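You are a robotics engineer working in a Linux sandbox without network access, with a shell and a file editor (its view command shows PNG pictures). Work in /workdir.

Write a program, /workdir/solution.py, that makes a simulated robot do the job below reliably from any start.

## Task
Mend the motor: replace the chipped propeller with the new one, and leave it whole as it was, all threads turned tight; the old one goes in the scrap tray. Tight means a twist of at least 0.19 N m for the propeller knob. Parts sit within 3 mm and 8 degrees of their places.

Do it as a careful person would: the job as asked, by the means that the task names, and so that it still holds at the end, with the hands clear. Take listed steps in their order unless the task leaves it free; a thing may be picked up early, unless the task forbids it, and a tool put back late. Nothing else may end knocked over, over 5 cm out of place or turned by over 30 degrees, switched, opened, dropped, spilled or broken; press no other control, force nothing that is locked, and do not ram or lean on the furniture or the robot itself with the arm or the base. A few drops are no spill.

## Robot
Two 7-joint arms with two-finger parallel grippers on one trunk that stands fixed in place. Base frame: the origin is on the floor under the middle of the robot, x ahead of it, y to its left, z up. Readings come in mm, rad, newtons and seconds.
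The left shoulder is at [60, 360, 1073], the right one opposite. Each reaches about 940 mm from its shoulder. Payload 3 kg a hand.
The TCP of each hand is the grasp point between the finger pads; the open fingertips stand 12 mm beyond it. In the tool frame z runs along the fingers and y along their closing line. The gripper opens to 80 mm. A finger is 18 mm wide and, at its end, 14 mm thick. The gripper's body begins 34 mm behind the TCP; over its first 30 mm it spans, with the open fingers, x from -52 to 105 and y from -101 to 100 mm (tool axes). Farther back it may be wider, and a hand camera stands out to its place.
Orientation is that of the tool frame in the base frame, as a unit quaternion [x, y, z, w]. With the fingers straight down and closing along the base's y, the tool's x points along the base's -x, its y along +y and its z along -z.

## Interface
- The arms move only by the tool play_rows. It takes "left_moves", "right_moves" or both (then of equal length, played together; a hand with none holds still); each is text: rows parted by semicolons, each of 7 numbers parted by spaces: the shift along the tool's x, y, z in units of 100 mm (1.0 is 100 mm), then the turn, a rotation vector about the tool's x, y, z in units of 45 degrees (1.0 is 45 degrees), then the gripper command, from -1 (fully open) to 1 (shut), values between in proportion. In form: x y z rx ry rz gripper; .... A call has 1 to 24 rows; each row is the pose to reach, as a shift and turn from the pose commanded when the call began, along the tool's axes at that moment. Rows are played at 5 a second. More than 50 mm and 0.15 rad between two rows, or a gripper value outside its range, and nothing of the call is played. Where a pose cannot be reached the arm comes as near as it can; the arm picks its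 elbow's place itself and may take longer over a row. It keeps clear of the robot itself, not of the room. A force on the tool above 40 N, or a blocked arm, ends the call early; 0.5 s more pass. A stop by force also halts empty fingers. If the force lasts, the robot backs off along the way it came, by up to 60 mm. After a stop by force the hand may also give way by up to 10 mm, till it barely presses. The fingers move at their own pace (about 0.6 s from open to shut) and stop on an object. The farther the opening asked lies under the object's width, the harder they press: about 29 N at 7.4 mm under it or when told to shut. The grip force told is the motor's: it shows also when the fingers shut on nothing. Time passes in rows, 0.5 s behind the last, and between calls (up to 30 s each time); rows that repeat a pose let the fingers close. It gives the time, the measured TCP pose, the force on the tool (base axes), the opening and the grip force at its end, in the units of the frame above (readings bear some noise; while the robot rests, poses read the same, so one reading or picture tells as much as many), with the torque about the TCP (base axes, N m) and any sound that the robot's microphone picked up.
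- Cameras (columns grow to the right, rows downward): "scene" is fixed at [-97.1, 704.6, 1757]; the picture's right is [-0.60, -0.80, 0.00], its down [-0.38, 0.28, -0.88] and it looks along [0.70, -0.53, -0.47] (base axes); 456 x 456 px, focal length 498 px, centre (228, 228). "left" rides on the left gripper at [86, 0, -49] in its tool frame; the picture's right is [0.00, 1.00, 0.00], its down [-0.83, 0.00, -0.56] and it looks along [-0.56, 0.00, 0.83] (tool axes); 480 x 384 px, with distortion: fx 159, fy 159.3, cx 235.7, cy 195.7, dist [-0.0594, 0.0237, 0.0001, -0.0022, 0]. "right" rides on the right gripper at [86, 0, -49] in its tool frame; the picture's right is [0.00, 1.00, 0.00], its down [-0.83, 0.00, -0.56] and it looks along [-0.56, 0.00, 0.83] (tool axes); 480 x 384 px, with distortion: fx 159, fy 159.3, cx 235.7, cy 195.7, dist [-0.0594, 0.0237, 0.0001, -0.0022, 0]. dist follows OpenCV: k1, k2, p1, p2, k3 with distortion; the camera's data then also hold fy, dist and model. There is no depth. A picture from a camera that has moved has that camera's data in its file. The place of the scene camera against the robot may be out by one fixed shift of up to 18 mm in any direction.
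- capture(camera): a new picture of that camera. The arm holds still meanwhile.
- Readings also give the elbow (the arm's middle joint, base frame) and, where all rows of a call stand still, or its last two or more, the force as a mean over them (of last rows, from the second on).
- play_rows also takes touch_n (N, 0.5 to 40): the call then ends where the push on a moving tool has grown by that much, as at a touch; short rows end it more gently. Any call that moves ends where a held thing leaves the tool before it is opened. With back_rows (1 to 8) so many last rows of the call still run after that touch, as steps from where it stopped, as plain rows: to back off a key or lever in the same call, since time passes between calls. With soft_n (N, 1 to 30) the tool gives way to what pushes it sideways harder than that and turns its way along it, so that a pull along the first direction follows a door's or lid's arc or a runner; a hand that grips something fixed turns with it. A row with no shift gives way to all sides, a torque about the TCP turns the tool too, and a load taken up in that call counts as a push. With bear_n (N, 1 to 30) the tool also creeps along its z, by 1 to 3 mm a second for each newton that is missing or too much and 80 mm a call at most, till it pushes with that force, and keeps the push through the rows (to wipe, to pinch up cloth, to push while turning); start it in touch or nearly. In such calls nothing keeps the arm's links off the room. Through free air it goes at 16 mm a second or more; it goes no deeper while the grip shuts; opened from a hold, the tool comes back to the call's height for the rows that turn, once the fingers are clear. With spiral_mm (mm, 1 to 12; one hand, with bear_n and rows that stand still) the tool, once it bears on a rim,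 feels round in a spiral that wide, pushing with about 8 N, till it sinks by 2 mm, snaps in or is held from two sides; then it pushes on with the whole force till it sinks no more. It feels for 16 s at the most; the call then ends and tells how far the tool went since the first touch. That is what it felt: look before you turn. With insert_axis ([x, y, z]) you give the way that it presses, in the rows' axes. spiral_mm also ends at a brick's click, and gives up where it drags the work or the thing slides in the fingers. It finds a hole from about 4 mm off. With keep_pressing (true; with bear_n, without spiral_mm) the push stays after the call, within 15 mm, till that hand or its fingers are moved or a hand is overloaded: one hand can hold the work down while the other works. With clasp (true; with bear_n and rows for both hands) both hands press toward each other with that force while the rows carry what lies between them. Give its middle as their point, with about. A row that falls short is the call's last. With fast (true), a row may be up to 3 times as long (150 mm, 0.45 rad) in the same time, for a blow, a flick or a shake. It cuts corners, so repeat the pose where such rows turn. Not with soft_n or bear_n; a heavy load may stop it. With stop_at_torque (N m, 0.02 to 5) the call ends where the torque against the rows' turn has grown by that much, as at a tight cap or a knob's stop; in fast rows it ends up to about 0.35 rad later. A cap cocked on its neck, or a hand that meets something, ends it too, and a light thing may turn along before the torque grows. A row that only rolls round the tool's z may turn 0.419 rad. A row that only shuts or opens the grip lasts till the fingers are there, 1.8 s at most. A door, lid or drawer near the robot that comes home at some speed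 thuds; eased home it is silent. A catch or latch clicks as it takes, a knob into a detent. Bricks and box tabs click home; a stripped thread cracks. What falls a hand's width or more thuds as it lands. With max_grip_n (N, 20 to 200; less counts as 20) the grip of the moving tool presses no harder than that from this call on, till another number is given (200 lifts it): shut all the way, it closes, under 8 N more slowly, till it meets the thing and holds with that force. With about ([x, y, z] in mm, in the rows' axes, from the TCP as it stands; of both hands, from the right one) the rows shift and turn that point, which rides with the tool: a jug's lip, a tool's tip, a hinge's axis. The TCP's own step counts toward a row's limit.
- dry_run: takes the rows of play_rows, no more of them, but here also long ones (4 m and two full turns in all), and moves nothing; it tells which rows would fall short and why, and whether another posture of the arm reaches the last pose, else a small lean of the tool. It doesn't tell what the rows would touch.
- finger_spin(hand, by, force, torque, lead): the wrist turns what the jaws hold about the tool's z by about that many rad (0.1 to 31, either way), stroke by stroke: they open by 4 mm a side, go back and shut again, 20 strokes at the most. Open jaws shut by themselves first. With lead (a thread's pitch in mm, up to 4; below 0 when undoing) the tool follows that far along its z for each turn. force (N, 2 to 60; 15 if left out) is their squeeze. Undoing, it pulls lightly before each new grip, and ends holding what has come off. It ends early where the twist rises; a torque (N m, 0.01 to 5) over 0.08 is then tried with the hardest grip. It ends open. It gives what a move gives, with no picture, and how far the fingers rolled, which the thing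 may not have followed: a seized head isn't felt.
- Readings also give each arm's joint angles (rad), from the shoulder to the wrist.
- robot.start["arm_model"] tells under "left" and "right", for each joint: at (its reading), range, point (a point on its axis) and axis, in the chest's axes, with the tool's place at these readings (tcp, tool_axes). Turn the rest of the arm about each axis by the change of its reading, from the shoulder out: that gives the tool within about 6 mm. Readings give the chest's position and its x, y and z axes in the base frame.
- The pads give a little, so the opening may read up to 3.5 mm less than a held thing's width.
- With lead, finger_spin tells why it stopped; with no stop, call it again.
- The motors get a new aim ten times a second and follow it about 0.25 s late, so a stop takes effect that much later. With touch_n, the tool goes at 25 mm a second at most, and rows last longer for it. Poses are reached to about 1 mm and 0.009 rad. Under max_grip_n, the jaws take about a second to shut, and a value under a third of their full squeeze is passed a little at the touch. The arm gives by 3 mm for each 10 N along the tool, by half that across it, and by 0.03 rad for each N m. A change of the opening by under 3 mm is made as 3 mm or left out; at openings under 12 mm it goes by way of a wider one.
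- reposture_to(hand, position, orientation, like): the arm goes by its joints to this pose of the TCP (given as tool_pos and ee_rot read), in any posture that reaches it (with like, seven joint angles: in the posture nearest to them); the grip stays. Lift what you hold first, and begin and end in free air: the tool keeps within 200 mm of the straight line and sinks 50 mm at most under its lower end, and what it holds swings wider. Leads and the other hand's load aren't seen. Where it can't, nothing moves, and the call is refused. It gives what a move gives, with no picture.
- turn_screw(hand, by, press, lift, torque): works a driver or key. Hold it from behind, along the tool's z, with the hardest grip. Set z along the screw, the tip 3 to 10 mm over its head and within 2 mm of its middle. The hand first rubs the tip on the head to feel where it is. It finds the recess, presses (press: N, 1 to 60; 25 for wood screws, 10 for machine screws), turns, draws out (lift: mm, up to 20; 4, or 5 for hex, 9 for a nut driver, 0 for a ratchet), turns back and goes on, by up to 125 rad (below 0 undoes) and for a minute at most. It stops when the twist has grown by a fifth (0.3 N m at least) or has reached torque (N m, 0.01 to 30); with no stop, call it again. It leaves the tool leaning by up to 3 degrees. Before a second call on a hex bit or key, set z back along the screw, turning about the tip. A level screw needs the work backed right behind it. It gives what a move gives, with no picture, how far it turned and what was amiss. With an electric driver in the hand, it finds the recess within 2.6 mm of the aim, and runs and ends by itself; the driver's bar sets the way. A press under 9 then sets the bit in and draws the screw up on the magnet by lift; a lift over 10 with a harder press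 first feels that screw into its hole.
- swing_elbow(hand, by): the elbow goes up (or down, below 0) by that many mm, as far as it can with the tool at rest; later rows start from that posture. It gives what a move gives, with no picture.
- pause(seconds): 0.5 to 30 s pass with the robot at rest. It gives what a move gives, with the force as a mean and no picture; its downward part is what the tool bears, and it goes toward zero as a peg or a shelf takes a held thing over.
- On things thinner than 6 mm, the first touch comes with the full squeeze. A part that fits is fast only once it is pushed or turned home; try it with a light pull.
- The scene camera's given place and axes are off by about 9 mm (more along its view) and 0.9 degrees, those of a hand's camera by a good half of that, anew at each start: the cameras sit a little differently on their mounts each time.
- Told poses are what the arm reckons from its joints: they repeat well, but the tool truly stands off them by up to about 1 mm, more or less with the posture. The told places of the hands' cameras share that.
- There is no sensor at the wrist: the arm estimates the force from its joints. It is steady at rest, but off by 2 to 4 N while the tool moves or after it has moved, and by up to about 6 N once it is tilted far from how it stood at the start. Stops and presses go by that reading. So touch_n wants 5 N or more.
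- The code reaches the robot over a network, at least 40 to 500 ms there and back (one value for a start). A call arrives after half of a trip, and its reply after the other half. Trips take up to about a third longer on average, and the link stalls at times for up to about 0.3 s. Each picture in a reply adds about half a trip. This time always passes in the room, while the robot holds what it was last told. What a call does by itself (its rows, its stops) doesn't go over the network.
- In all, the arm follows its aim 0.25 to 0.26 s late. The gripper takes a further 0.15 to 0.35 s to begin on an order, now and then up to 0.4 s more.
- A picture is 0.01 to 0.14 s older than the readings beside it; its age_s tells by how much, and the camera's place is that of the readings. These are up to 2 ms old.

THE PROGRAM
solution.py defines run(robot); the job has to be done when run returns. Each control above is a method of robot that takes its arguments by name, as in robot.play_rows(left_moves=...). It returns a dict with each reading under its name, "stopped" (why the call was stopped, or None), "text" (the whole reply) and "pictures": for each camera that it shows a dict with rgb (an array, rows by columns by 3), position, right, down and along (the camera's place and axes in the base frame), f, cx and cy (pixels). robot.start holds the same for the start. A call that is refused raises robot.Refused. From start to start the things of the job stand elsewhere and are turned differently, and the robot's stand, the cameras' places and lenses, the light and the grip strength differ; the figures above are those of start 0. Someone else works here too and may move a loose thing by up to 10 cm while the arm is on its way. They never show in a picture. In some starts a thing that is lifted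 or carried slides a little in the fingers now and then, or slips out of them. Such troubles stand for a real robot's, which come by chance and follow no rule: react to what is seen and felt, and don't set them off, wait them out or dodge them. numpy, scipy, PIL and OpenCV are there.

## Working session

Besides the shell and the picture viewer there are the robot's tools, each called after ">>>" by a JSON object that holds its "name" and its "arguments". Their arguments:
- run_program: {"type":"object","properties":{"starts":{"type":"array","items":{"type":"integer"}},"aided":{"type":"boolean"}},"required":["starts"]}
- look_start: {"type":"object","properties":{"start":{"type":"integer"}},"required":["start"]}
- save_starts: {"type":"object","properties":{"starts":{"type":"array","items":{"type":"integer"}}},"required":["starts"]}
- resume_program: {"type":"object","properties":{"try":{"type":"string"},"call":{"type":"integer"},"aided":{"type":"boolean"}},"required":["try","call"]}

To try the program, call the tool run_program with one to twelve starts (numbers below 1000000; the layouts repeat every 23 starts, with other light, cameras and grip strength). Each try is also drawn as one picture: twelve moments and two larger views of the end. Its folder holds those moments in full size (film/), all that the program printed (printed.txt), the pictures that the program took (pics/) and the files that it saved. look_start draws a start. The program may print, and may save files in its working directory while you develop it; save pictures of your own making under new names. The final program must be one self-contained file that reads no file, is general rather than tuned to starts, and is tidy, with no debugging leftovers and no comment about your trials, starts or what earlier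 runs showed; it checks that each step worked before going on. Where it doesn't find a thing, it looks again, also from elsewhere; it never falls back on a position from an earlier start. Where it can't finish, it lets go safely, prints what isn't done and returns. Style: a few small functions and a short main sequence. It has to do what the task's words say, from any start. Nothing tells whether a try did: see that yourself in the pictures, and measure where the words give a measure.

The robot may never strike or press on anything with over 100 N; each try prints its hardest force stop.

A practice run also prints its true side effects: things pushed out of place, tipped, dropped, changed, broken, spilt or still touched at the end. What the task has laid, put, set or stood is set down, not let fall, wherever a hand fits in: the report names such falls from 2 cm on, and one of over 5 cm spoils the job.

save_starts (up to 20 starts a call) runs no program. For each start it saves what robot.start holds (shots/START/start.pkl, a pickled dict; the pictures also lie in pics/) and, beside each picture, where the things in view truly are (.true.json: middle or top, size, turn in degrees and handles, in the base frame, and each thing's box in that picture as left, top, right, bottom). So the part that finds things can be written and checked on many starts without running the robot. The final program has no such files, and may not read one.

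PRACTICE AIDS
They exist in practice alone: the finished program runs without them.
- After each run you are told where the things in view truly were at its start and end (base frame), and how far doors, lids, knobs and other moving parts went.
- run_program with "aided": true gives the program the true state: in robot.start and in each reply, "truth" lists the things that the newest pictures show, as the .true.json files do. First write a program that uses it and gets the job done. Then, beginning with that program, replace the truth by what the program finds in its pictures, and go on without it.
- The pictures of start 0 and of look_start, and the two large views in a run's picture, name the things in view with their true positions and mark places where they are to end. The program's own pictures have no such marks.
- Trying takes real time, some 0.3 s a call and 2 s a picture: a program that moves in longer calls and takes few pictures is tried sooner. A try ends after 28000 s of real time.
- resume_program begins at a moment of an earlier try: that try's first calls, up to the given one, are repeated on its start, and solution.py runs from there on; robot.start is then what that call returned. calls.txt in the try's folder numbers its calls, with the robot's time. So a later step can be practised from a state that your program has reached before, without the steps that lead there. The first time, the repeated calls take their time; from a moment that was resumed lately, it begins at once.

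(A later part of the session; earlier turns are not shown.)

```bash
cd /workdir && ls && wc -l main.py dev.py && cat main.py
```

```text
dev.py
e1.py
e2.py
e3.py
e4.py
e5.py
e6.py
e7.py
e8.py
g1.py
g2.py
g3.py
g4.py
g5.py
lib0.py
main.py
mk.sh
pics
pr.sh
runs
shots
show.py
solution.py
start0
summ.py
v
vis0.py
  817 main.py
   60 dev.py
  877 total
"""Mend the motor: knob and washer off, propellers swapped, washer on, knob turned tight.

The hand nearer to the motor does the work on it. A propeller whose place that hand can't reach
passes to or from the other hand by way of the bench. The fingers always point straight down, so a
pose is (place, height, yaw), a place being a complex number x + iy in the base frame. At yaw 0 the
hand's camera is on the robot's side and the jaws close along y. Units: mm, degrees, N and N m.
"""
from dataclasses import dataclass

import cv2
import numpy as np
from scipy.optimize import least_squares
from scipy.spatial.transform import Rotation

SHAFT_TIP = 287      # over the bench
OVERHEAD = 340       # height over the bench at which a loaded hand clears everything
TWIST = 0.35         # tightening twist: the 0.19 asked, and room for the reading's error
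WOOD, GREY, GREEN, RED, UNSEEN = range(5)
HUES = np.array([0.16 - 0.31j, -0.03j, -0.38 - 0.41j, 0.6 - 0.16j])  # log(R/G) + i log(B/G)


class Mishap(Exception):
    """A step went wrong and may be tried again."""


class Stuck(Exception):
    """The job can't go on."""


# ---------------------------------------------------------------- shapes

def turn(degrees):
    return np.exp(1j * np.radians(degrees))


def grid(half, cell):
    ticks = np.arange(-round(half / cell), round(half / cell) + 1) * cell
    return ticks[:, None] + 1j * ticks


def line(start, end, step, swing=7.5):
    """Poses from start (left out) to end, no more than step and swing apart."""
    way = [b - a for a, b in zip(start, end)]
    count = int(max(np.hypot(abs(way[0]), way[1]) / step, abs(way[2]) / swing)) + 1
    return [tuple(a + w * i / count for a, w in zip(start, way)) for i in range(1, count + 1)]


def placed(solids, at, z, yaw):
    """Solids are upright cylinders (place, radius, foot, top); this moves them to a pose."""
    return [(at + p * turn(yaw), r, z + foot, z + top) for p, r, foot, top in solids]


MOTOR = ([(0, 45, 0, 222), (0, 22, 222, 292), (310 * turn(-65), 36, 0, 112), (530 * turn(-65), 80, 0, 210)]
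         + [(50 * turn(a), 38, 0, 62) for a in range(45, 360, 90)]                              # block
         + [(64 * turn(a), 44, 0, 20) for a in range(45, 360, 90)]                              # its foot
         + [(d * turn(115), 10, foot, 196) for d, foot in ((55, 85), (75, 115), (93, 145))]     # fin
         + [(d * turn(-65), 20, 105, 145) for d in range(60, 480, 25)])                         # tube
GRIPPER = ([(1j * y, 32 - abs(y) / 8, 34, 100) for y in np.linspace(-82, 82, 7)]
           + [(-86, 22, 30, 85), (-50, 20, 45, 110), (0, 48, 95, 290), (60, 30, 100, 150)])
WRIST = [(-88, 58, 150, 270), (-88 + 75j, 55, 150, 270), (-170 + 60j, 62, 165, 330)]            # right arm


@dataclass(eq=False)
class Thing:
    name: str
    colour: int
    outline: callable       # whether a place, in the thing's own axes, lies within it
    solids: list
    radius: float
    height: float
    period: float           # it looks the same after this turn
    grips: tuple = ()       # (TCP's place, tool's yaw, drawback) in its own axes
    width: float = 0        # between the jaws
    hold: float = 0         # TCP over its foot
    seat: float = 0         # its foot over the bench when it is on the shaft
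    bore: tuple = ((5, 1),)  # circles round its hole: radius, and 1 if brighter outside
    chamfer: float = 0.7    # their depth under its top
    on_shaft: bool = False
    at: complex = None
    yaw: float = 0


def propeller(name, on_shaft):
    def outline(p):
        q = p * np.where(p.real < 0, -1, 1) * turn(4) - 61
        return (abs(p) < 28) | (np.hypot(q.real / 40, q.imag / 29) < 1)
    solids = [(0, 28, 0, 40)] + [(d * turn(-4), 31, 6, 35) for d in (-70, -52, 52, 70)]
    grips = [(0, side + skew, abs(skew) / 3) for side in (0, 180) for skew in (0, -12, 12, -25, 25)]
    return Thing(name, GREY, outline, solids, 102, 40, 180, grips, 54, 35, 223, on_shaft=on_shaft)


def knob():
    grips = [(3 * turn(lobe), lobe + side, 0) for lobe in (0, 120, 240) for side in (-90, 90)]
    return Thing("knob", RED, lambda p: abs(p) < 18 + 3 * np.cos(3 * np.angle(p)), [(0, 21, 0, 16)],
                 21, 16, 120, grips, 35.5, 13.5, 274, ((4.6, 1), (7.7, -1)), 0, on_shaft=True)


def washer():
    grips = [(0, yaw, 0) for yaw in range(0, 360, 30)]
    return Thing("washer", GREY, lambda p: abs(p) < 16, [(0, 16, 0, 10)],
                 16, 10, 30, grips, 30.7, 13.5, 263, on_shaft=True)


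def tray():
    rim = ([complex(x, y) for x in range(-126, 127, 18) for y in (-66, 66)]
           + [complex(x, y) for x in (-126, 126) for y in range(-48, 49, 16)])
    return Thing("scrap tray", GREEN, lambda p: (abs(p.real) < 130) & (abs(p.imag) < 70),
                 [(p, 6, 0, 28) for p in rim], 148, 28, 180)


# ---------------------------------------------------------------- seeing

def project(picture, mount, at, z):
    """Pixels of points, with the camera's told place and axes corrected by mount."""
    told = np.column_stack([picture["right"], picture["down"], picture["along"]])
    points = np.stack(np.broadcast_arrays(np.real(at), np.imag(at), z), -1)
    local = ((points - picture["position"]) @ told - mount[:3]) @ Rotation.from_rotvec(mount[3:]).as_matrix()
    x, y = (local[..., i] / np.maximum(local[..., 2], 1) for i in (0, 1))
    k1, k2, p1, p2, k3 = picture.get("dist", np.zeros(5))
    r = x * x + y * y
    gain = 1 + r * (k1 + r * (k2 + r * k3)) + 2 * (p1 * y + p2 * x)
    return np.stack([(x * gain + p2 * r) * picture["f"] + picture["cx"],
                     (y * gain + p1 * r) * picture.get("fy", picture["f"]) + picture["cy"]], -1)


class Photo:
    """A hand camera's picture, its pixels sorted by hue, with the bench's wood as the reference."""

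    def __init__(self, picture, mount, loaded):
        self.picture, self.mount = picture, mount
        light = np.log(cv2.blur(np.float32(picture["rgb"]), (3, 3)) + 8)
        hue = light[..., 0] - light[..., 1] + 1j * (light[..., 2] - light[..., 1])
        for _ in range(3):
            self.colours = np.uint8(abs(hue[..., None] - HUES).argmin(-1))
            wood = self.colours == WOOD
            if wood.mean() > 0.03:
                hue += HUES[WOOD] - complex(np.median(hue[wood].real), np.median(hue[wood].imag))
        level = np.median(light[..., 1][wood]) if wood.any() else np.inf
        row, column = np.indices(wood.shape)
        aside = abs(column - picture["cx"])
        self.colours[(row > 305) | (row > 230) & (aside > 48) | loaded & (aside < 85)] = UNSEEN
        self.white = np.uint8((self.colours == GREY) & (light[..., 1] > level + 0.3))

    def plan(self, layer, area, z, smooth=cv2.INTER_NEAREST):
        """A layer of the picture, laid out over an area of the level plane at z."""
        pixels = np.float32(np.clip(project(self.picture, self.mount, area, z), -9, 9999))
        return cv2.remap(layer, pixels, None, smooth, borderValue=UNSEEN)


def spread(mask, cells):
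    return cv2.distanceTransform(np.uint8(~mask), cv2.DIST_L2, 5) <= cells


def match_outline(photos, thing, near, z, span, cell, yaws, others=()):
    """Where the thing's outline fits best within span of near: (score up to 1, place, yaw)."""
    area = near + grid(span + thing.radius + 12, cell)
    colours = np.array([photo.plan(photo.colours, area, z) for photo in photos])
    same, wood, unseen = (np.float32((colours == c).mean(0)) for c in (thing.colour, WOOD, UNSEEN))
    barred = np.any([abs(area - near) > span] + [abs(area - at) < 25 for at in others], 0)

    def mean(layer, mask):
        kernel = np.float32(mask / mask.sum())
        return cv2.filter2D(layer, -1, kernel) / np.maximum(1 - cv2.filter2D(unseen, -1, kernel), 0.3) ** 0.5

    fits = []
    for yaw in yaws:
        shape = thing.outline(grid(thing.radius + 12, cell) / turn(yaw))
        score = (mean(2 * same - 1 + unseen, shape) + mean(wood - same, spread(shape, 11 / cell) & ~shape)) / 2
        score[barred] = -1
        fits.append((score.max(), area.flat[score.argmax()], yaw))
    return max(fits, key=lambda fit: fit[0])


def match_bore(photo, part, near, z, span=9):
    """Where the circles round the part's hole fit best, its top being at z: (score, place)."""
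    cell = 0.2
    area, patch = near + grid(span + 10, cell), grid(10, cell) + 1e-6
    green = photo.plan(np.float32(photo.picture["rgb"][..., 1]), area, z - part.chamfer, cv2.INTER_CUBIC)
    slope = np.array(np.gradient(cv2.GaussianBlur(np.log(np.maximum(green, 0) + 20), (0, 0), 2), cell))
    slope /= np.sqrt(np.hypot(*slope) + 0.02)
    rings = sum(sign * np.exp(-4 * (abs(patch) - radius) ** 2) for radius, sign in part.bore) / abs(patch)
    kernel = rings / abs(rings).sum() * patch / abs(patch)
    score = cv2.filter2D(slope[0], -1, kernel.real) + cv2.filter2D(slope[1], -1, kernel.imag)
    score[abs(area - near) > span] = -1
    return score.max(), area.flat[score.argmax()]


# ---------------------------------------------------------------- moving

def tool_axes(yaw):
    return Rotation.from_euler("yz", [180, yaw], degrees=True)


class Hand:
    def __init__(self, robot, side):
        self.robot, self.side, self.reply = robot, side, robot.start
        self.sign = 1 if side == "left" else -1
        self.shoulder = complex(*robot.start["arm_model"][side]["point"][0][:2])
        self.opening = 80
        self.aim = self.pose        # as commanded: the rows count from here
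        self.mount = np.zeros(6)    # how the camera sits off its told place and axes
        self.sights = []            # (photo, pixel of the knob's middle), to work that out from
        self.load = None
        self.offset, self.twist = 0, 0  # the load's place and yaw in the hand

    def read(self, name):
        return self.reply[f"{self.side}_{name}"]

    @property
    def pose(self):
        x, y, z = self.read("tool_pos")
        ahead = Rotation.from_quat(self.read("ee_rot")).apply([-1, 0, 0])
        return complex(x, y), z, self.unwrap(np.degrees(np.arctan2(ahead[1], ahead[0])), complex(x, y))

    def bearing(self, at):
        return np.degrees(np.angle(at - self.shoulder))

    def easy_yaw(self, at):
        """The middle of the wrist's range, which spans a good 150 degrees either way."""
        return self.bearing(at) - 45 * self.sign

    def unwrap(self, yaw, at):
        return (yaw - self.easy_yaw(at) + 180) % 360 - 180 + self.easy_yaw(at)

    def yaws(self, at, first, period):
        """Those of the yaws first + k * period that the wrist allows, the easiest first."""
        offsets = self.unwrap(first + np.arange(0, 360, period), at) - self.easy_yaw(at)
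        return [self.easy_yaw(at) + offset for offset in sorted(offsets, key=abs) if abs(offset) < 145]

    def nearest(self, at, z):
        """The nearest place to at that the arm reaches at this height."""
        reach = np.sqrt(712 ** 2 - (z + 207 - self.reply["chest position"][2]) ** 2) + 88
        return self.shoulder + (at - self.shoulder) * min(1, reach / abs(at - self.shoulder))

    def holds(self, part):
        return -4 < self.read("width") - part.width < 6 and self.read("grasp_force") > 8

    def check_load(self):
        if self.load and not self.holds(self.load):
            part, self.load = self.load, None
            raise Mishap(f"the {part.name} slipped out of the fingers")

    def play(self, rows, **options):
        """Play rows (shift in mm, turn in degrees, in the tool's axes); whether they were stopped."""
        text = "; ".join(" ".join(f"{value:.5f}" for value in (*np.divide(row[:3], 100), *np.divide(row[3:], 45),
                                                               1 - self.opening / 40)) for row in rows)
        self.reply = self.robot.play_rows(**{f"{self.side}_moves": text}, **options)
        self.aim = self.pose
        self.check_load()
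        return bool(self.reply["stopped"])

    def push(self, pose, step, **options):
        """Aim along a line to a pose, which a thing may keep the tool from; whether it was stopped."""
        poses = line(self.aim, pose, step)
        for first in range(0, len(poses), 22):
            part, (at, z, yaw) = poses[first:first + 22], self.aim
            back = (tool_axes(yaw) * self.lean()).inv()
            rows = [(*back.apply([(p - at).real, (p - at).imag, h - z]),
                     *(back * tool_axes(y)).as_rotvec(degrees=True)) for p, h, y in part]
            if self.play(rows, **options) or "out of reach" in self.reply["text"]:
                return True
            self.aim = part[-1]
        return False

    def lean(self):
        """How far the commanded tool is off the plumb: as read, unless it has just been set plumb."""
        if self.aim != self.pose:
            return Rotation.identity()
        return tool_axes(self.aim[2]).inv() * Rotation.from_quat(self.read("ee_rot"))

    def move(self, pose, step=18, within=1.5):
        """Go through free air to a pose, and make sure of being there."""
        for _ in range(4):
            self.push(pose, step)
            if self.reply["stopped"]:
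                raise Mishap(f"the {self.side} hand was {self.reply['stopped']}")
            at, z, yaw = self.pose
            miss = max(abs(at - pose[0]), abs(z - pose[1]), abs(yaw - pose[2]))
            if miss < within:
                return
            self.aim = self.pose
        if miss > 4:
            raise Mishap(f"the {self.side} hand fell {miss:.0f} mm short")

    def rise(self, z, step=18):
        at, now, yaw = self.pose
        if now < z - 2:
            self.move((self.nearest(at, z), z, yaw), step, within=3)

    def feel(self, z, force=7):
        """Go down towards z until something bears the hand; the height at which it stands."""
        at, _, yaw = self.aim
        for _ in range(4):
            before = self.pose[1]
            if not self.push((at, z, yaw), 3.5, touch_n=force) or self.pose[1] > before - 1 or self.pose[1] < z + 9:
                break
        return self.pose[1]

    def jaws(self, opening):
        if opening != self.opening:
            self.opening = opening
            self.play([np.zeros(6)] * 2)

    def grasp(self, part):
        self.jaws(0)
        if not self.holds(part):
            raise Mishap(f"the fingers missed the {part.name}")
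        at, _, yaw = self.pose
        self.load, self.offset, self.twist = part, (part.at - at) / turn(yaw), part.yaw - yaw

    def release(self):
        """Open the jaws a little, note where the load stays, and draw the fingers up off it."""
        part, self.load = self.load, None
        at, z, yaw = self.pose
        part.at, part.yaw = at + self.offset * turn(yaw), yaw + self.twist
        self.jaws(part.width + 16)
< truncated lines 349-519 >
...iod, 0))[2]
    bench.yaw = bench.old.yaw + 90


def locate(bench, photo, thing, near, span):
    """Look for a thing lying on the bench within span of near, and note its pose; whether it is there."""
    others = [other.at for other in bench.things if other.colour == thing.colour and other is not thing
              and other.at is not None and not other.on_shaft]
    z, step = bench.z + thing.height / 2, 10 if thing.radius > 50 else 30
    _, at, yaw = match_outline([photo], thing, near, z, span, 5 if thing.radius > 50 else 2.5,
                               np.arange(0, thing.period, step), others)
    score, at, yaw = match_outline([photo], thing, at, z, 8, thing.radius / 70, yaw + np.linspace(-step, step, 31))
    if score < 0.55:
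        return False
    if thing.grips and np.linalg.norm(photo.picture["position"] - np.array([at.real, at.imag, z])) < 190:
        score, at = match_bore(photo, thing, at, bench.z + thing.height)
        if score < 0.2:
            return False
    thing.at, thing.yaw = at, yaw
    return True


def lookouts(bench, hand):
    """Yield photos of the bench from one place overhead after another."""
    for shift in (-130 + 170j, -130 - 170j, -260, -60 + 380j, 60 + 120j, 60 - 120j, -260 - 250j):
        at = bench.shaft + complex(shift.real, shift.imag * hand.sign) * turn(bench.yaw)
        travel(bench, hand, (hand.nearest(at, bench.z + OVERHEAD + 40), bench.z + OVERHEAD + 40, 0), within=4)
        if not hand.load:
            hand.jaws(80)
        yield hand.look()


def search(bench, hand, thing):
    if not any(locate(bench, photo, thing, bench.shaft, 600) for photo in lookouts(bench, hand)):
        raise Stuck(f"the {thing.name} is not to be found")


def survey(bench, hand):
    """Map the bench from overhead: bare wood, the card that leans behind the motor, the loose things."""
    photos = [photo for _, photo in zip(range(2), lookouts(bench, hand))]
    local = grid(600, 5)[60:190]
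    bench.area = bench.shaft + local * turn(bench.yaw)
    wood = np.any([photo.plan(photo.colours, bench.area, bench.z) == WOOD for photo in photos], 0)
    wood = cv2.medianBlur(np.uint8(wood), 3)
    bench.room = 5 * cv2.distanceTransform(np.pad(wood, 1), cv2.DIST_L2, 5)[1:-1, 1:-1]
    white = np.any([photo.plan(photo.white, bench.area, bench.z) == 1 for photo in photos], 0)
    white &= (wood == 0) & (local.real > 30) & (abs(local.imag - 260) < 260)
    card = spread(~spread(~spread(white, 7), 13), 6)
    depth = 5 * np.cumsum(card, 0)
    posts = card & (depth % 30 == 20) & (depth < 200) & (local.imag % 25 == 0)
    bench.card = [(at, 16, bench.z, bench.z + 1.4 * d) for at, d in zip(bench.area[posts], depth[posts])]
    for thing in bench.things:
        if not thing.on_shaft and thing is not hand.load:
            near, span = (bench.shaft, 600) if thing.at is None else (thing.at, 130)
            if not any(locate(bench, photo, thing, near, span) for photo in photos) and thing.at is None:
                search(bench, hand, thing)


# ---------------------------------------------------------------- handling

def best_grip(bench, hand, part, at, yaw):
    """The clearest way for the hand to grip the part if it lay so: (gap, pose)."""
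    grips = [(drawback, (at + offset * turn(yaw), bench.foot(part) + part.hold, tool_yaw))
             for offset, twist, drawback in part.grips for tool_yaw in hand.yaws(at, yaw + twist, 360)]
    gaps = bench.clearance(hand, [pose for _, pose in grips], 40, but=part)
    merits = [min(gap, 25) - drawback - abs(pose[2] - hand.pose[2]) / 60 for gap, (drawback, pose) in zip(gaps, grips)]
    return gaps[np.argmax(merits)], grips[np.argmax(merits)][1]


def straddle(bench, hand, part):
    """Bring the open fingers down round a part; one on the bench is first looked at from close by."""
    for _ in range(5):
        if not part.on_shaft and not bench.reaches(hand, part.at):
            raise Mishap(f"the {part.name} lies out of the {hand.side} hand's reach")
        gap, (at, z, yaw) = best_grip(bench, hand, part, part.at, part.yaw)
        if gap < -5 and not part.on_shaft:
            raise Stuck(f"there is no room to grip the {part.name}")
        travel(bench, hand, (at, z + 40, yaw), within=0.8)
        if part.on_shaft:
            break
        hand.jaws(80)
        if not locate(bench, hand.look(), part, part.at, 130):
            search(bench, hand, part)
            continue
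        at, z, yaw = best_grip(bench, hand, part, part.at, part.yaw)[1]
        if abs(at - hand.pose[0]) < 8 and abs(yaw - hand.pose[2]) < 14:
            break
    else:
        raise Mishap(f"the {part.name} isn't where it was seen")
    hand.jaws(part.width + 17)
    hand.move((at, z + 26, yaw), within=0.6)
    if hand.feel(z) > z + 2.5:
        raise Mishap(f"the fingers don't get down round the {part.name}")


def take(bench, hand, part):
    """Grip a part and lift it clear of the bench, or draw it off the shaft."""
    straddle(bench, hand, part)
    if part is bench.knob and part.on_shaft and not any("come off" in hand.spin(-4) for _ in range(7)):
        raise Stuck("the knob doesn't come off")
    hand.grasp(part)
    at, z, yaw = hand.pose
    if part.on_shaft:
        hand.move((at, bench.z + SHAFT_TIP + part.hold + 14, yaw), 5, within=3)
        part.on_shaft = False
    else:
        hand.move((at, z + 40, yaw), 10, within=3)


def see_load(hand):
    """Measure where the load's hole lies in the hand."""
    part, (at, z, yaw) = hand.load, hand.pose
    score, bore = match_bore(hand.look(), part, at, z - part.hold + part.height, 12)
    if score < 0.2:
        raise Mishap(f"the {part.name} has shifted in the fingers")
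    hand.offset = (bore - at) / turn(yaw)


def set_down(hand, floor):
    z = floor + hand.load.hold
    if hand.feel(z - 8) > z + 12:
        raise Mishap(f"something lies under the {hand.load.name}")
    hand.release()


def set_aside(bench, hand, taker):
    """Set the load on bare wood near the motor, where the taker has room to grip it."""
    part, z = hand.load, bench.z + hand.load.hold
    large = part.radius > 50
    wish = bench.shaft + (-160 if large else -90 + 170j * hand.sign) * turn(bench.yaw)
    places, room = bench.area[::3, ::3].ravel(), bench.room[::3, ::3].ravel()
    order = np.argsort(abs(places - wish) - 4 * np.minimum(room, 80))
    for margin in (20, 12, 5):
        for at in places[order][room[order] > 30 + margin]:
            if not all(bench.reaches(arm, at + 25 * turn(arm.bearing(at))) for arm in (hand, taker)):
                continue
            for yaw in hand.yaws(at, bench.yaw + 90 - hand.twist, 30):
                ends = at + np.array([-70, 70]) * large * turn(yaw + hand.twist)
                if (all(room[abs(places - end).argmin()] > 25 + margin for end in ends)
                        and bench.clearance(hand, [(at, z, yaw)], OVERHEAD)[0] > margin
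                        and best_grip(bench, taker, part, at, yaw + hand.twist)[0] > margin):
                    travel(bench, hand, (at, z + 30, yaw))
                    return set_down(hand, bench.z)
    raise Stuck(f"there is no free place for the {part.name}")


def lay_in_tray(bench, hand):
    """Lay the held propeller lengthwise in the tray, which is looked at from its side, then from over it."""
    box, z = bench.tray, bench.z + 4 + hand.load.hold
    for _ in range(4):
        if not bench.reaches(hand, box.at):
            raise Mishap(f"the tray stands out of the {hand.side} hand's reach")
        poses = [(box.at, z, yaw) for yaw in hand.yaws(box.at, box.yaw + 4 - hand.twist, 180)]
        at, _, yaw = poses[np.minimum(bench.clearance(hand, poses, 50, but=box), 20).argmax()]
        travel(bench, hand, (at, z + 50, yaw))
        if not locate(bench, hand.look(), box, at, 130):
            search(bench, hand, box)
        if abs(box.at - at) < 14 and abs(turn(box.yaw + 4 - hand.twist - yaw).imag) < 0.12:
            return set_down(hand, bench.z + 4)
    raise Mishap("the tray isn't where it was seen")


def onto_shaft(bench, hand, yaw, force):
    """Lower the load's hole onto the shaft, feeling round for it if it bears; the TCP's height when home."""
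    part = hand.load
    over, home = bench.z + SHAFT_TIP + 10 + part.hold, bench.z + part.seat + part.hold
    travel(bench, hand, (bench.shaft, bench.z + OVERHEAD, yaw))
    hand.move((bench.shaft, over, yaw))
    see_load(hand)
    hand.move((bench.shaft - hand.offset * turn(yaw), over - 3, yaw), within=0.45)
    if hand.feel(home - 6) > home + 3:
        hand.play([np.zeros(6)] * 5, bear_n=force, spiral_mm=4)
    return home


def fit_washer(bench, hand):
    home = onto_shaft(bench, hand, hand.yaws(bench.shaft, hand.pose[2], 30)[0], 8)
    if hand.pose[1] > home + 2.5 and hand.feel(home - 18, 28) > home + 2.5:
        raise Mishap("the washer doesn't go down the shaft")
    hand.load.on_shaft = True
    hand.release()


def fit_propeller(bench, hand):
    """Push the propeller down, turned as the old one was, so that its slot takes the drive pin."""
    yaw = hand.yaws(bench.shaft, bench.yaw - 90 - hand.twist, 180)[0]
    home = onto_shaft(bench, hand, yaw, 28)
    for swing in (0, 3, -3, 6, -6, 10, -10):
        if hand.pose[1] > home + 12 and swing:
            break
        hand.push((*hand.pose[:2], yaw + swing), 3)
        if hand.feel(home - 20, 30) < home + 2:
            hand.load.on_shaft = True
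            return hand.release()
    raise Mishap("the new propeller doesn't go home")


def start_knob(bench, hand, lobe):
    """Set the knob on the shaft and turn it, without letting go, until it resists a pull."""
    onto_shaft(bench, hand, max(hand.yaws(bench.shaft, lobe - hand.twist, 120)), 8)
    hand.roll(min(240, hand.pose[2] - hand.easy_yaw(bench.shaft) + 150), 22, bear_n=6)
    at, z, yaw = hand.pose
    hand.push((at, z + 10, yaw), 2)
    if hand.pose[1] > z + 2:
        raise Mishap("the knob hasn't taken the thread")
    hand.push((at, z + 3, yaw), 2)
    hand.load.on_shaft = True
    hand.release()


def recover(bench, hand, part, taker):
    """After a mishap, get the hand empty and clear, and find out where the part is."""
    if not hand.load:
        hand.jaws(max(hand.opening, part.width + 17))
    over_motor = abs(hand.pose[0] - bench.shaft) < 30
    hand.rise(bench.z + (OVERHEAD if over_motor else part.hold + 45), 6)
    if hand.load:
        part.on_shaft = False
        set_aside(bench, hand, taker)
    elif not part.on_shaft:
        search(bench, hand, part)


def bring(bench, part, put, choose_hand=None):
    """Have the chosen hand take a part and put it; after a mishap, begin again from where the part is."""
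    hand, trouble = bench.worker, None
    for _ in range(9):
        taker = choose_hand() if choose_hand else bench.worker
        try:
            if trouble:
                recover(bench, hand, part, taker)
                trouble = None
            hand = bench.worker if part.on_shaft else hand_for(bench, part, taker)
            call_up(bench, hand)
            take(bench, hand, part)
            if hand is taker:
                return put(bench, hand)
            set_aside(bench, hand, taker)
        except Mishap as mishap:
            trouble = mishap
            print(f"Trying again: {mishap}.")
    raise Stuck(str(trouble))


def hand_for(bench, thing, first):
    """The hand that reaches a thing on the bench: first, if that one does."""
    for hand in (first, *bench.hands):
        if bench.reaches(hand, thing.at):
            return hand
    raise Stuck(f"the {thing.name} is out of reach")


def see_knob(bench, hand):
    """Look at the knob on the shaft and note its turn; how far it stands over its seat."""
    part, top = bench.knob, knob_top(bench)
    hand.rise(top + 36, 10)
    hand.jaws(80)
    hand.move((bench.shaft, top + 36, hand.pose[2]))
    photo = hand.look()
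    eye = photo.picture["position"]
    ring = match_bore(photo, part, bench.shaft, top, 14)[1]
    proud = (eye[2] - top) * (1 - abs((bench.shaft - complex(*eye[:2])) / (ring - complex(*eye[:2]))))
    part.at = bench.shaft
    part.yaw = match_outline([photo], part, part.at, top + proud - part.height / 2, 2, 0.4, range(0, 120, 2))[2]
    return proud


def tighten_knob(bench):
    """Run the knob down, see that it sits on its seat, and try its twist with a fresh grip."""
    hand, part = bench.worker, bench.knob
    for _ in range(4):
        proud = see_knob(bench, hand)
        at, z, yaw = best_grip(bench, hand, part, part.at, part.yaw)[1]
        yaw, was = hand.yaws(at, yaw, 120)[0], yaw
        at = bench.shaft + (at - bench.shaft) * turn(yaw - was)
        hand.move((at, z + 36, yaw), within=0.6)
        hand.jaws(54)
        hand.feel(z + np.clip(proud, 0, 7) - 1)
        if proud < 1.5:
            hand.grasp(part)
            hand.roll(12, 24, stop_at_torque=TWIST)
            tight = "torque" in (hand.reply["stopped"] or "")
            hand.release()
            if tight:
                return
            hand.move((at, z + 26, yaw))
            hand.feel(z - 1)
        any(hand.spin(4, torque=TWIST) for _ in range(5))
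    raise Stuck("the knob doesn't come tight on its seat")


def let_go(bench):
    """Set down whatever is still held, and take both hands clear."""
    for hand in sorted(bench.hands, key=lambda hand: hand.load is None):
        for _ in range(2):
            try:
                if hand.load:
                    recover(bench, hand, hand.load, hand)
                hand.jaws(max(hand.opening, 72))
                park(hand, bench.z + OVERHEAD)
                break
            except (Mishap, Stuck, hand.robot.Refused) as trouble:
                print(f"While clearing the {hand.side} hand: {trouble}.")


def run(robot):
    bench = Bench(robot)

    def to_bench(bench, hand):
        set_aside(bench, hand, hand)

    lobe = []
    steps = [
        ("find the motor", lambda: (spot_motor(bench), measure_motor(bench), lobe.append(bench.knob.yaw))),
        ("take the knob off", lambda: (survey(bench, bench.worker), bring(bench, bench.knob, to_bench))),
        ("take the washer off", lambda: bring(bench, bench.washer, to_bench)),
        ("scrap the chipped propeller", lambda: (survey(bench, bench.worker), bring(
            bench, bench.old, lay_in_tray, lambda: hand_for(bench, bench.tray, bench.worker)))),
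        ("fit the new propeller", lambda: bring(bench, bench.new, fit_propeller)),
        ("put the washer back", lambda: bring(bench, bench.washer, fit_washer)),
        ("put the knob back", lambda: bring(bench, bench.knob, lambda bench, hand: start_knob(bench, hand, lobe[0]))),
        ("tighten the knob", lambda: tighten_knob(bench)),
    ]
    try:
        while steps:
            steps[0][1]()
            print(f"Done: {steps.pop(0)[0]}.")
    except (Mishap, Stuck, robot.Refused) as trouble:
        print(f"Stopped: {trouble}. Not done: {', '.join(name for name, _ in steps)}.")
    if bench.z is not None:
        let_go(bench)
```

```bash
cd /workdir && cat dev.py && cat show.py
```

```text
# ================= practice logging (not in the final program)
import pickle as _pk, sys as _sys, traceback as _tb
_LOG=[]; _F=open('trace.txt','w'); _T={}; _B=[]
def _p(*a): print(*a,file=_F,flush=True)
def _c(p): return 'None' if p is None else f'({p.real:.1f},{p.imag:.1f})'
def _tr(name):
    t=[v for k,v in _T.items() if name in k]
    return f"T{t[0].get('centre',t[0].get('top'))} y{t[0]['yaw']} t{t[0].get('tilt')}" if t else ''
class _Proxy:
    def __init__(s,r): s.r=r; s.start=r.start; s.Refused=r.Refused; s.n=0; s.last=r.start
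    def __getattr__(s,name):
        def f(**kw):
            rep=getattr(s.r,name)(**kw); s.n+=1
            for t in rep.get('truth') or []: _T[t['name']]=t
            st=[fr.name for fr in _tb.extract_stack() if fr.name in globals() and fr.name[0]!='_' and fr.name not in('run','bring')]
            who='/'.join(st[-2:])
            if name=='capture':
                _LOG.append(dict(name=f'{s.n}',who=who,side=kw['camera'],pic=rep['pictures'][kw['camera']],truth=rep.get('truth'),rep={k:v for k,v in s.last.items() if k!='pictures'}))
                _p(s.n,who,'capture',kw['camera']); return rep
            s.last=rep; h=kw.get('hand') or ('left' if 'left_moves' in kw else 'right')
            a=Rotation.from_quat(rep[h+'_ee_rot']).apply([-1,0,0])
            ex=[l[:110] for l in rep['text'].split('\n') if not l.startswith(('left_','right_','chest','clock','left joints','right joints','stops so far'))]
            ex=['touch' if 'changed by as much' in l else l for l in ex]
            ld=[x.load for x in _B[0].hands if x.side==h][0] if _B else None
            _p(s.n,who,h[0],f"t{rep['clock']:.0f}",rep[h+'_tool_pos'],f"y{np.degrees(np.arctan2(a[1],a[0])):.1f}",'F',rep[h+'_force'],'Tz',rep[h+'_ft_torque'][2],'w',rep[h+'_width'],rep[h+'_grasp_force'],' '.join(f'{k}={v}' for k,v in kw.items() if k in('touch_n','bear_n','spiral_mm','stop_at_torque','torque')),ex or '',_tr(ld.name) if ld else _tr('knob') if name=='finger_spin' else '')
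            return rep
        return f
def _wrap(name,say):
    f=globals()[name]
    def _g(*a,**k):
        r=f(*a,**k); _p('  >',name,say(r,*a)); return r
    globals()[name]=_g
_S=[0]
_mo=match_outline
def match_outline(*a,**k):
    r=_mo(*a,**k); _S.append(r[0]); return r
_wrap('match_bore',lambda r,ph,part,*a:f'{part.name} {r[0]:.2f} {_c(r[1])}')
_wrap('locate',lambda r,b,ph,t,*a:f'{t.name} {r} {_S[-1]:.2f} {_c(t.at)} y{t.yaw:.1f} {_tr(t.name)}')
_wrap('spot_motor',lambda r,b:f'{max(_S):.2f} {_c(b.shaft)} {b.z} {b.worker.side} {_tr("chipped")}')
_wrap('fit_camera',lambda r,b,h,d:f'{h.side} {_c(r[0])} {r[1]:.1f} mount {h.mount[:3].round(1)} {np.degrees(h.mount[3:]).round(2)} res {[round(float(np.linalg.norm(project(p.picture,h.mount,r[0],r[1]+290)-u)),2) for p,u in h.sights]}')
_wrap('measure_motor',lambda r,b:f'{_c(b.shaft)} z {b.z:.1f} old {b.old.yaw} knob {b.knob.yaw} {_tr("chipped")}')
_wrap('see_load',lambda r,h:f'offset {_c(h.offset)} {_tr(h.load.name)}')
_wrap('see_knob',lambda r,b,h:f'proud {r:.1f} yaw {b.knob.yaw} {_tr("knob")}')
_bi=Bench.__init__
def _init(s,r): _bi(s,r); _B.append(s)
Bench.__init__=_init
_print=print
def print(*a,**k):
    _print(*a,**k)
    if 'file' not in k: _print('##',*a,file=_F,flush=True)
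_run=run
def run(robot):
    try: _run(_Proxy(robot))
    finally:
        b=_B[0]
        for e in _LOG: e['mount']=[h.mount for h in b.hands if h.side==e['side']][0]
        _pk.dump(_LOG,open('log.pkl','wb'))
        _pk.dump(dict(z=b.z,shaft=b.shaft,yaw=b.yaw,card=b.card,area=b.area,room=b.room,worker=b.worker.side,mounts=[h.mount for h in b.hands]),open('bench.pkl','wb'))
import sys,pickle,cv2,numpy as np
# show.py run names... : crop+zoom montage
def montage(ims,cols):
    h=max(i.shape[0] for i in ims); w=max(i.shape[1] for i in ims)
    ims=[np.pad(i,((0,h-i.shape[0]),(0,w-i.shape[1]),(0,0))) for i in ims]
    while len(ims)%cols: ims.append(ims[0]*0)
    return np.vstack([np.hstack(ims[i:i+cols]) for i in range(0,len(ims),cols)])
if __name__=='__main__':
    L=pickle.load(open(sys.argv[1]+'/log.pkl','rb'))
    x0,y0,x1,y1,z,cols=map(float,sys.argv[2].split(','))
    names=sys.argv[3:]
    ims=[]
    for e in L:
        if names and e['name'] not in names: continue
        im=cv2.resize(e['pic']['rgb'][int(y0):int(y1),int(x0):int(x1)],None,fx=z,fy=z,interpolation=cv2.INTER_CUBIC).copy()
        cv2.putText(im,e['name'],(5,20),0,0.7,(255,255,0),2); ims.append(im)
    cv2.imwrite('v/a.png',montage(ims,int(cols))[...,::-1])
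```

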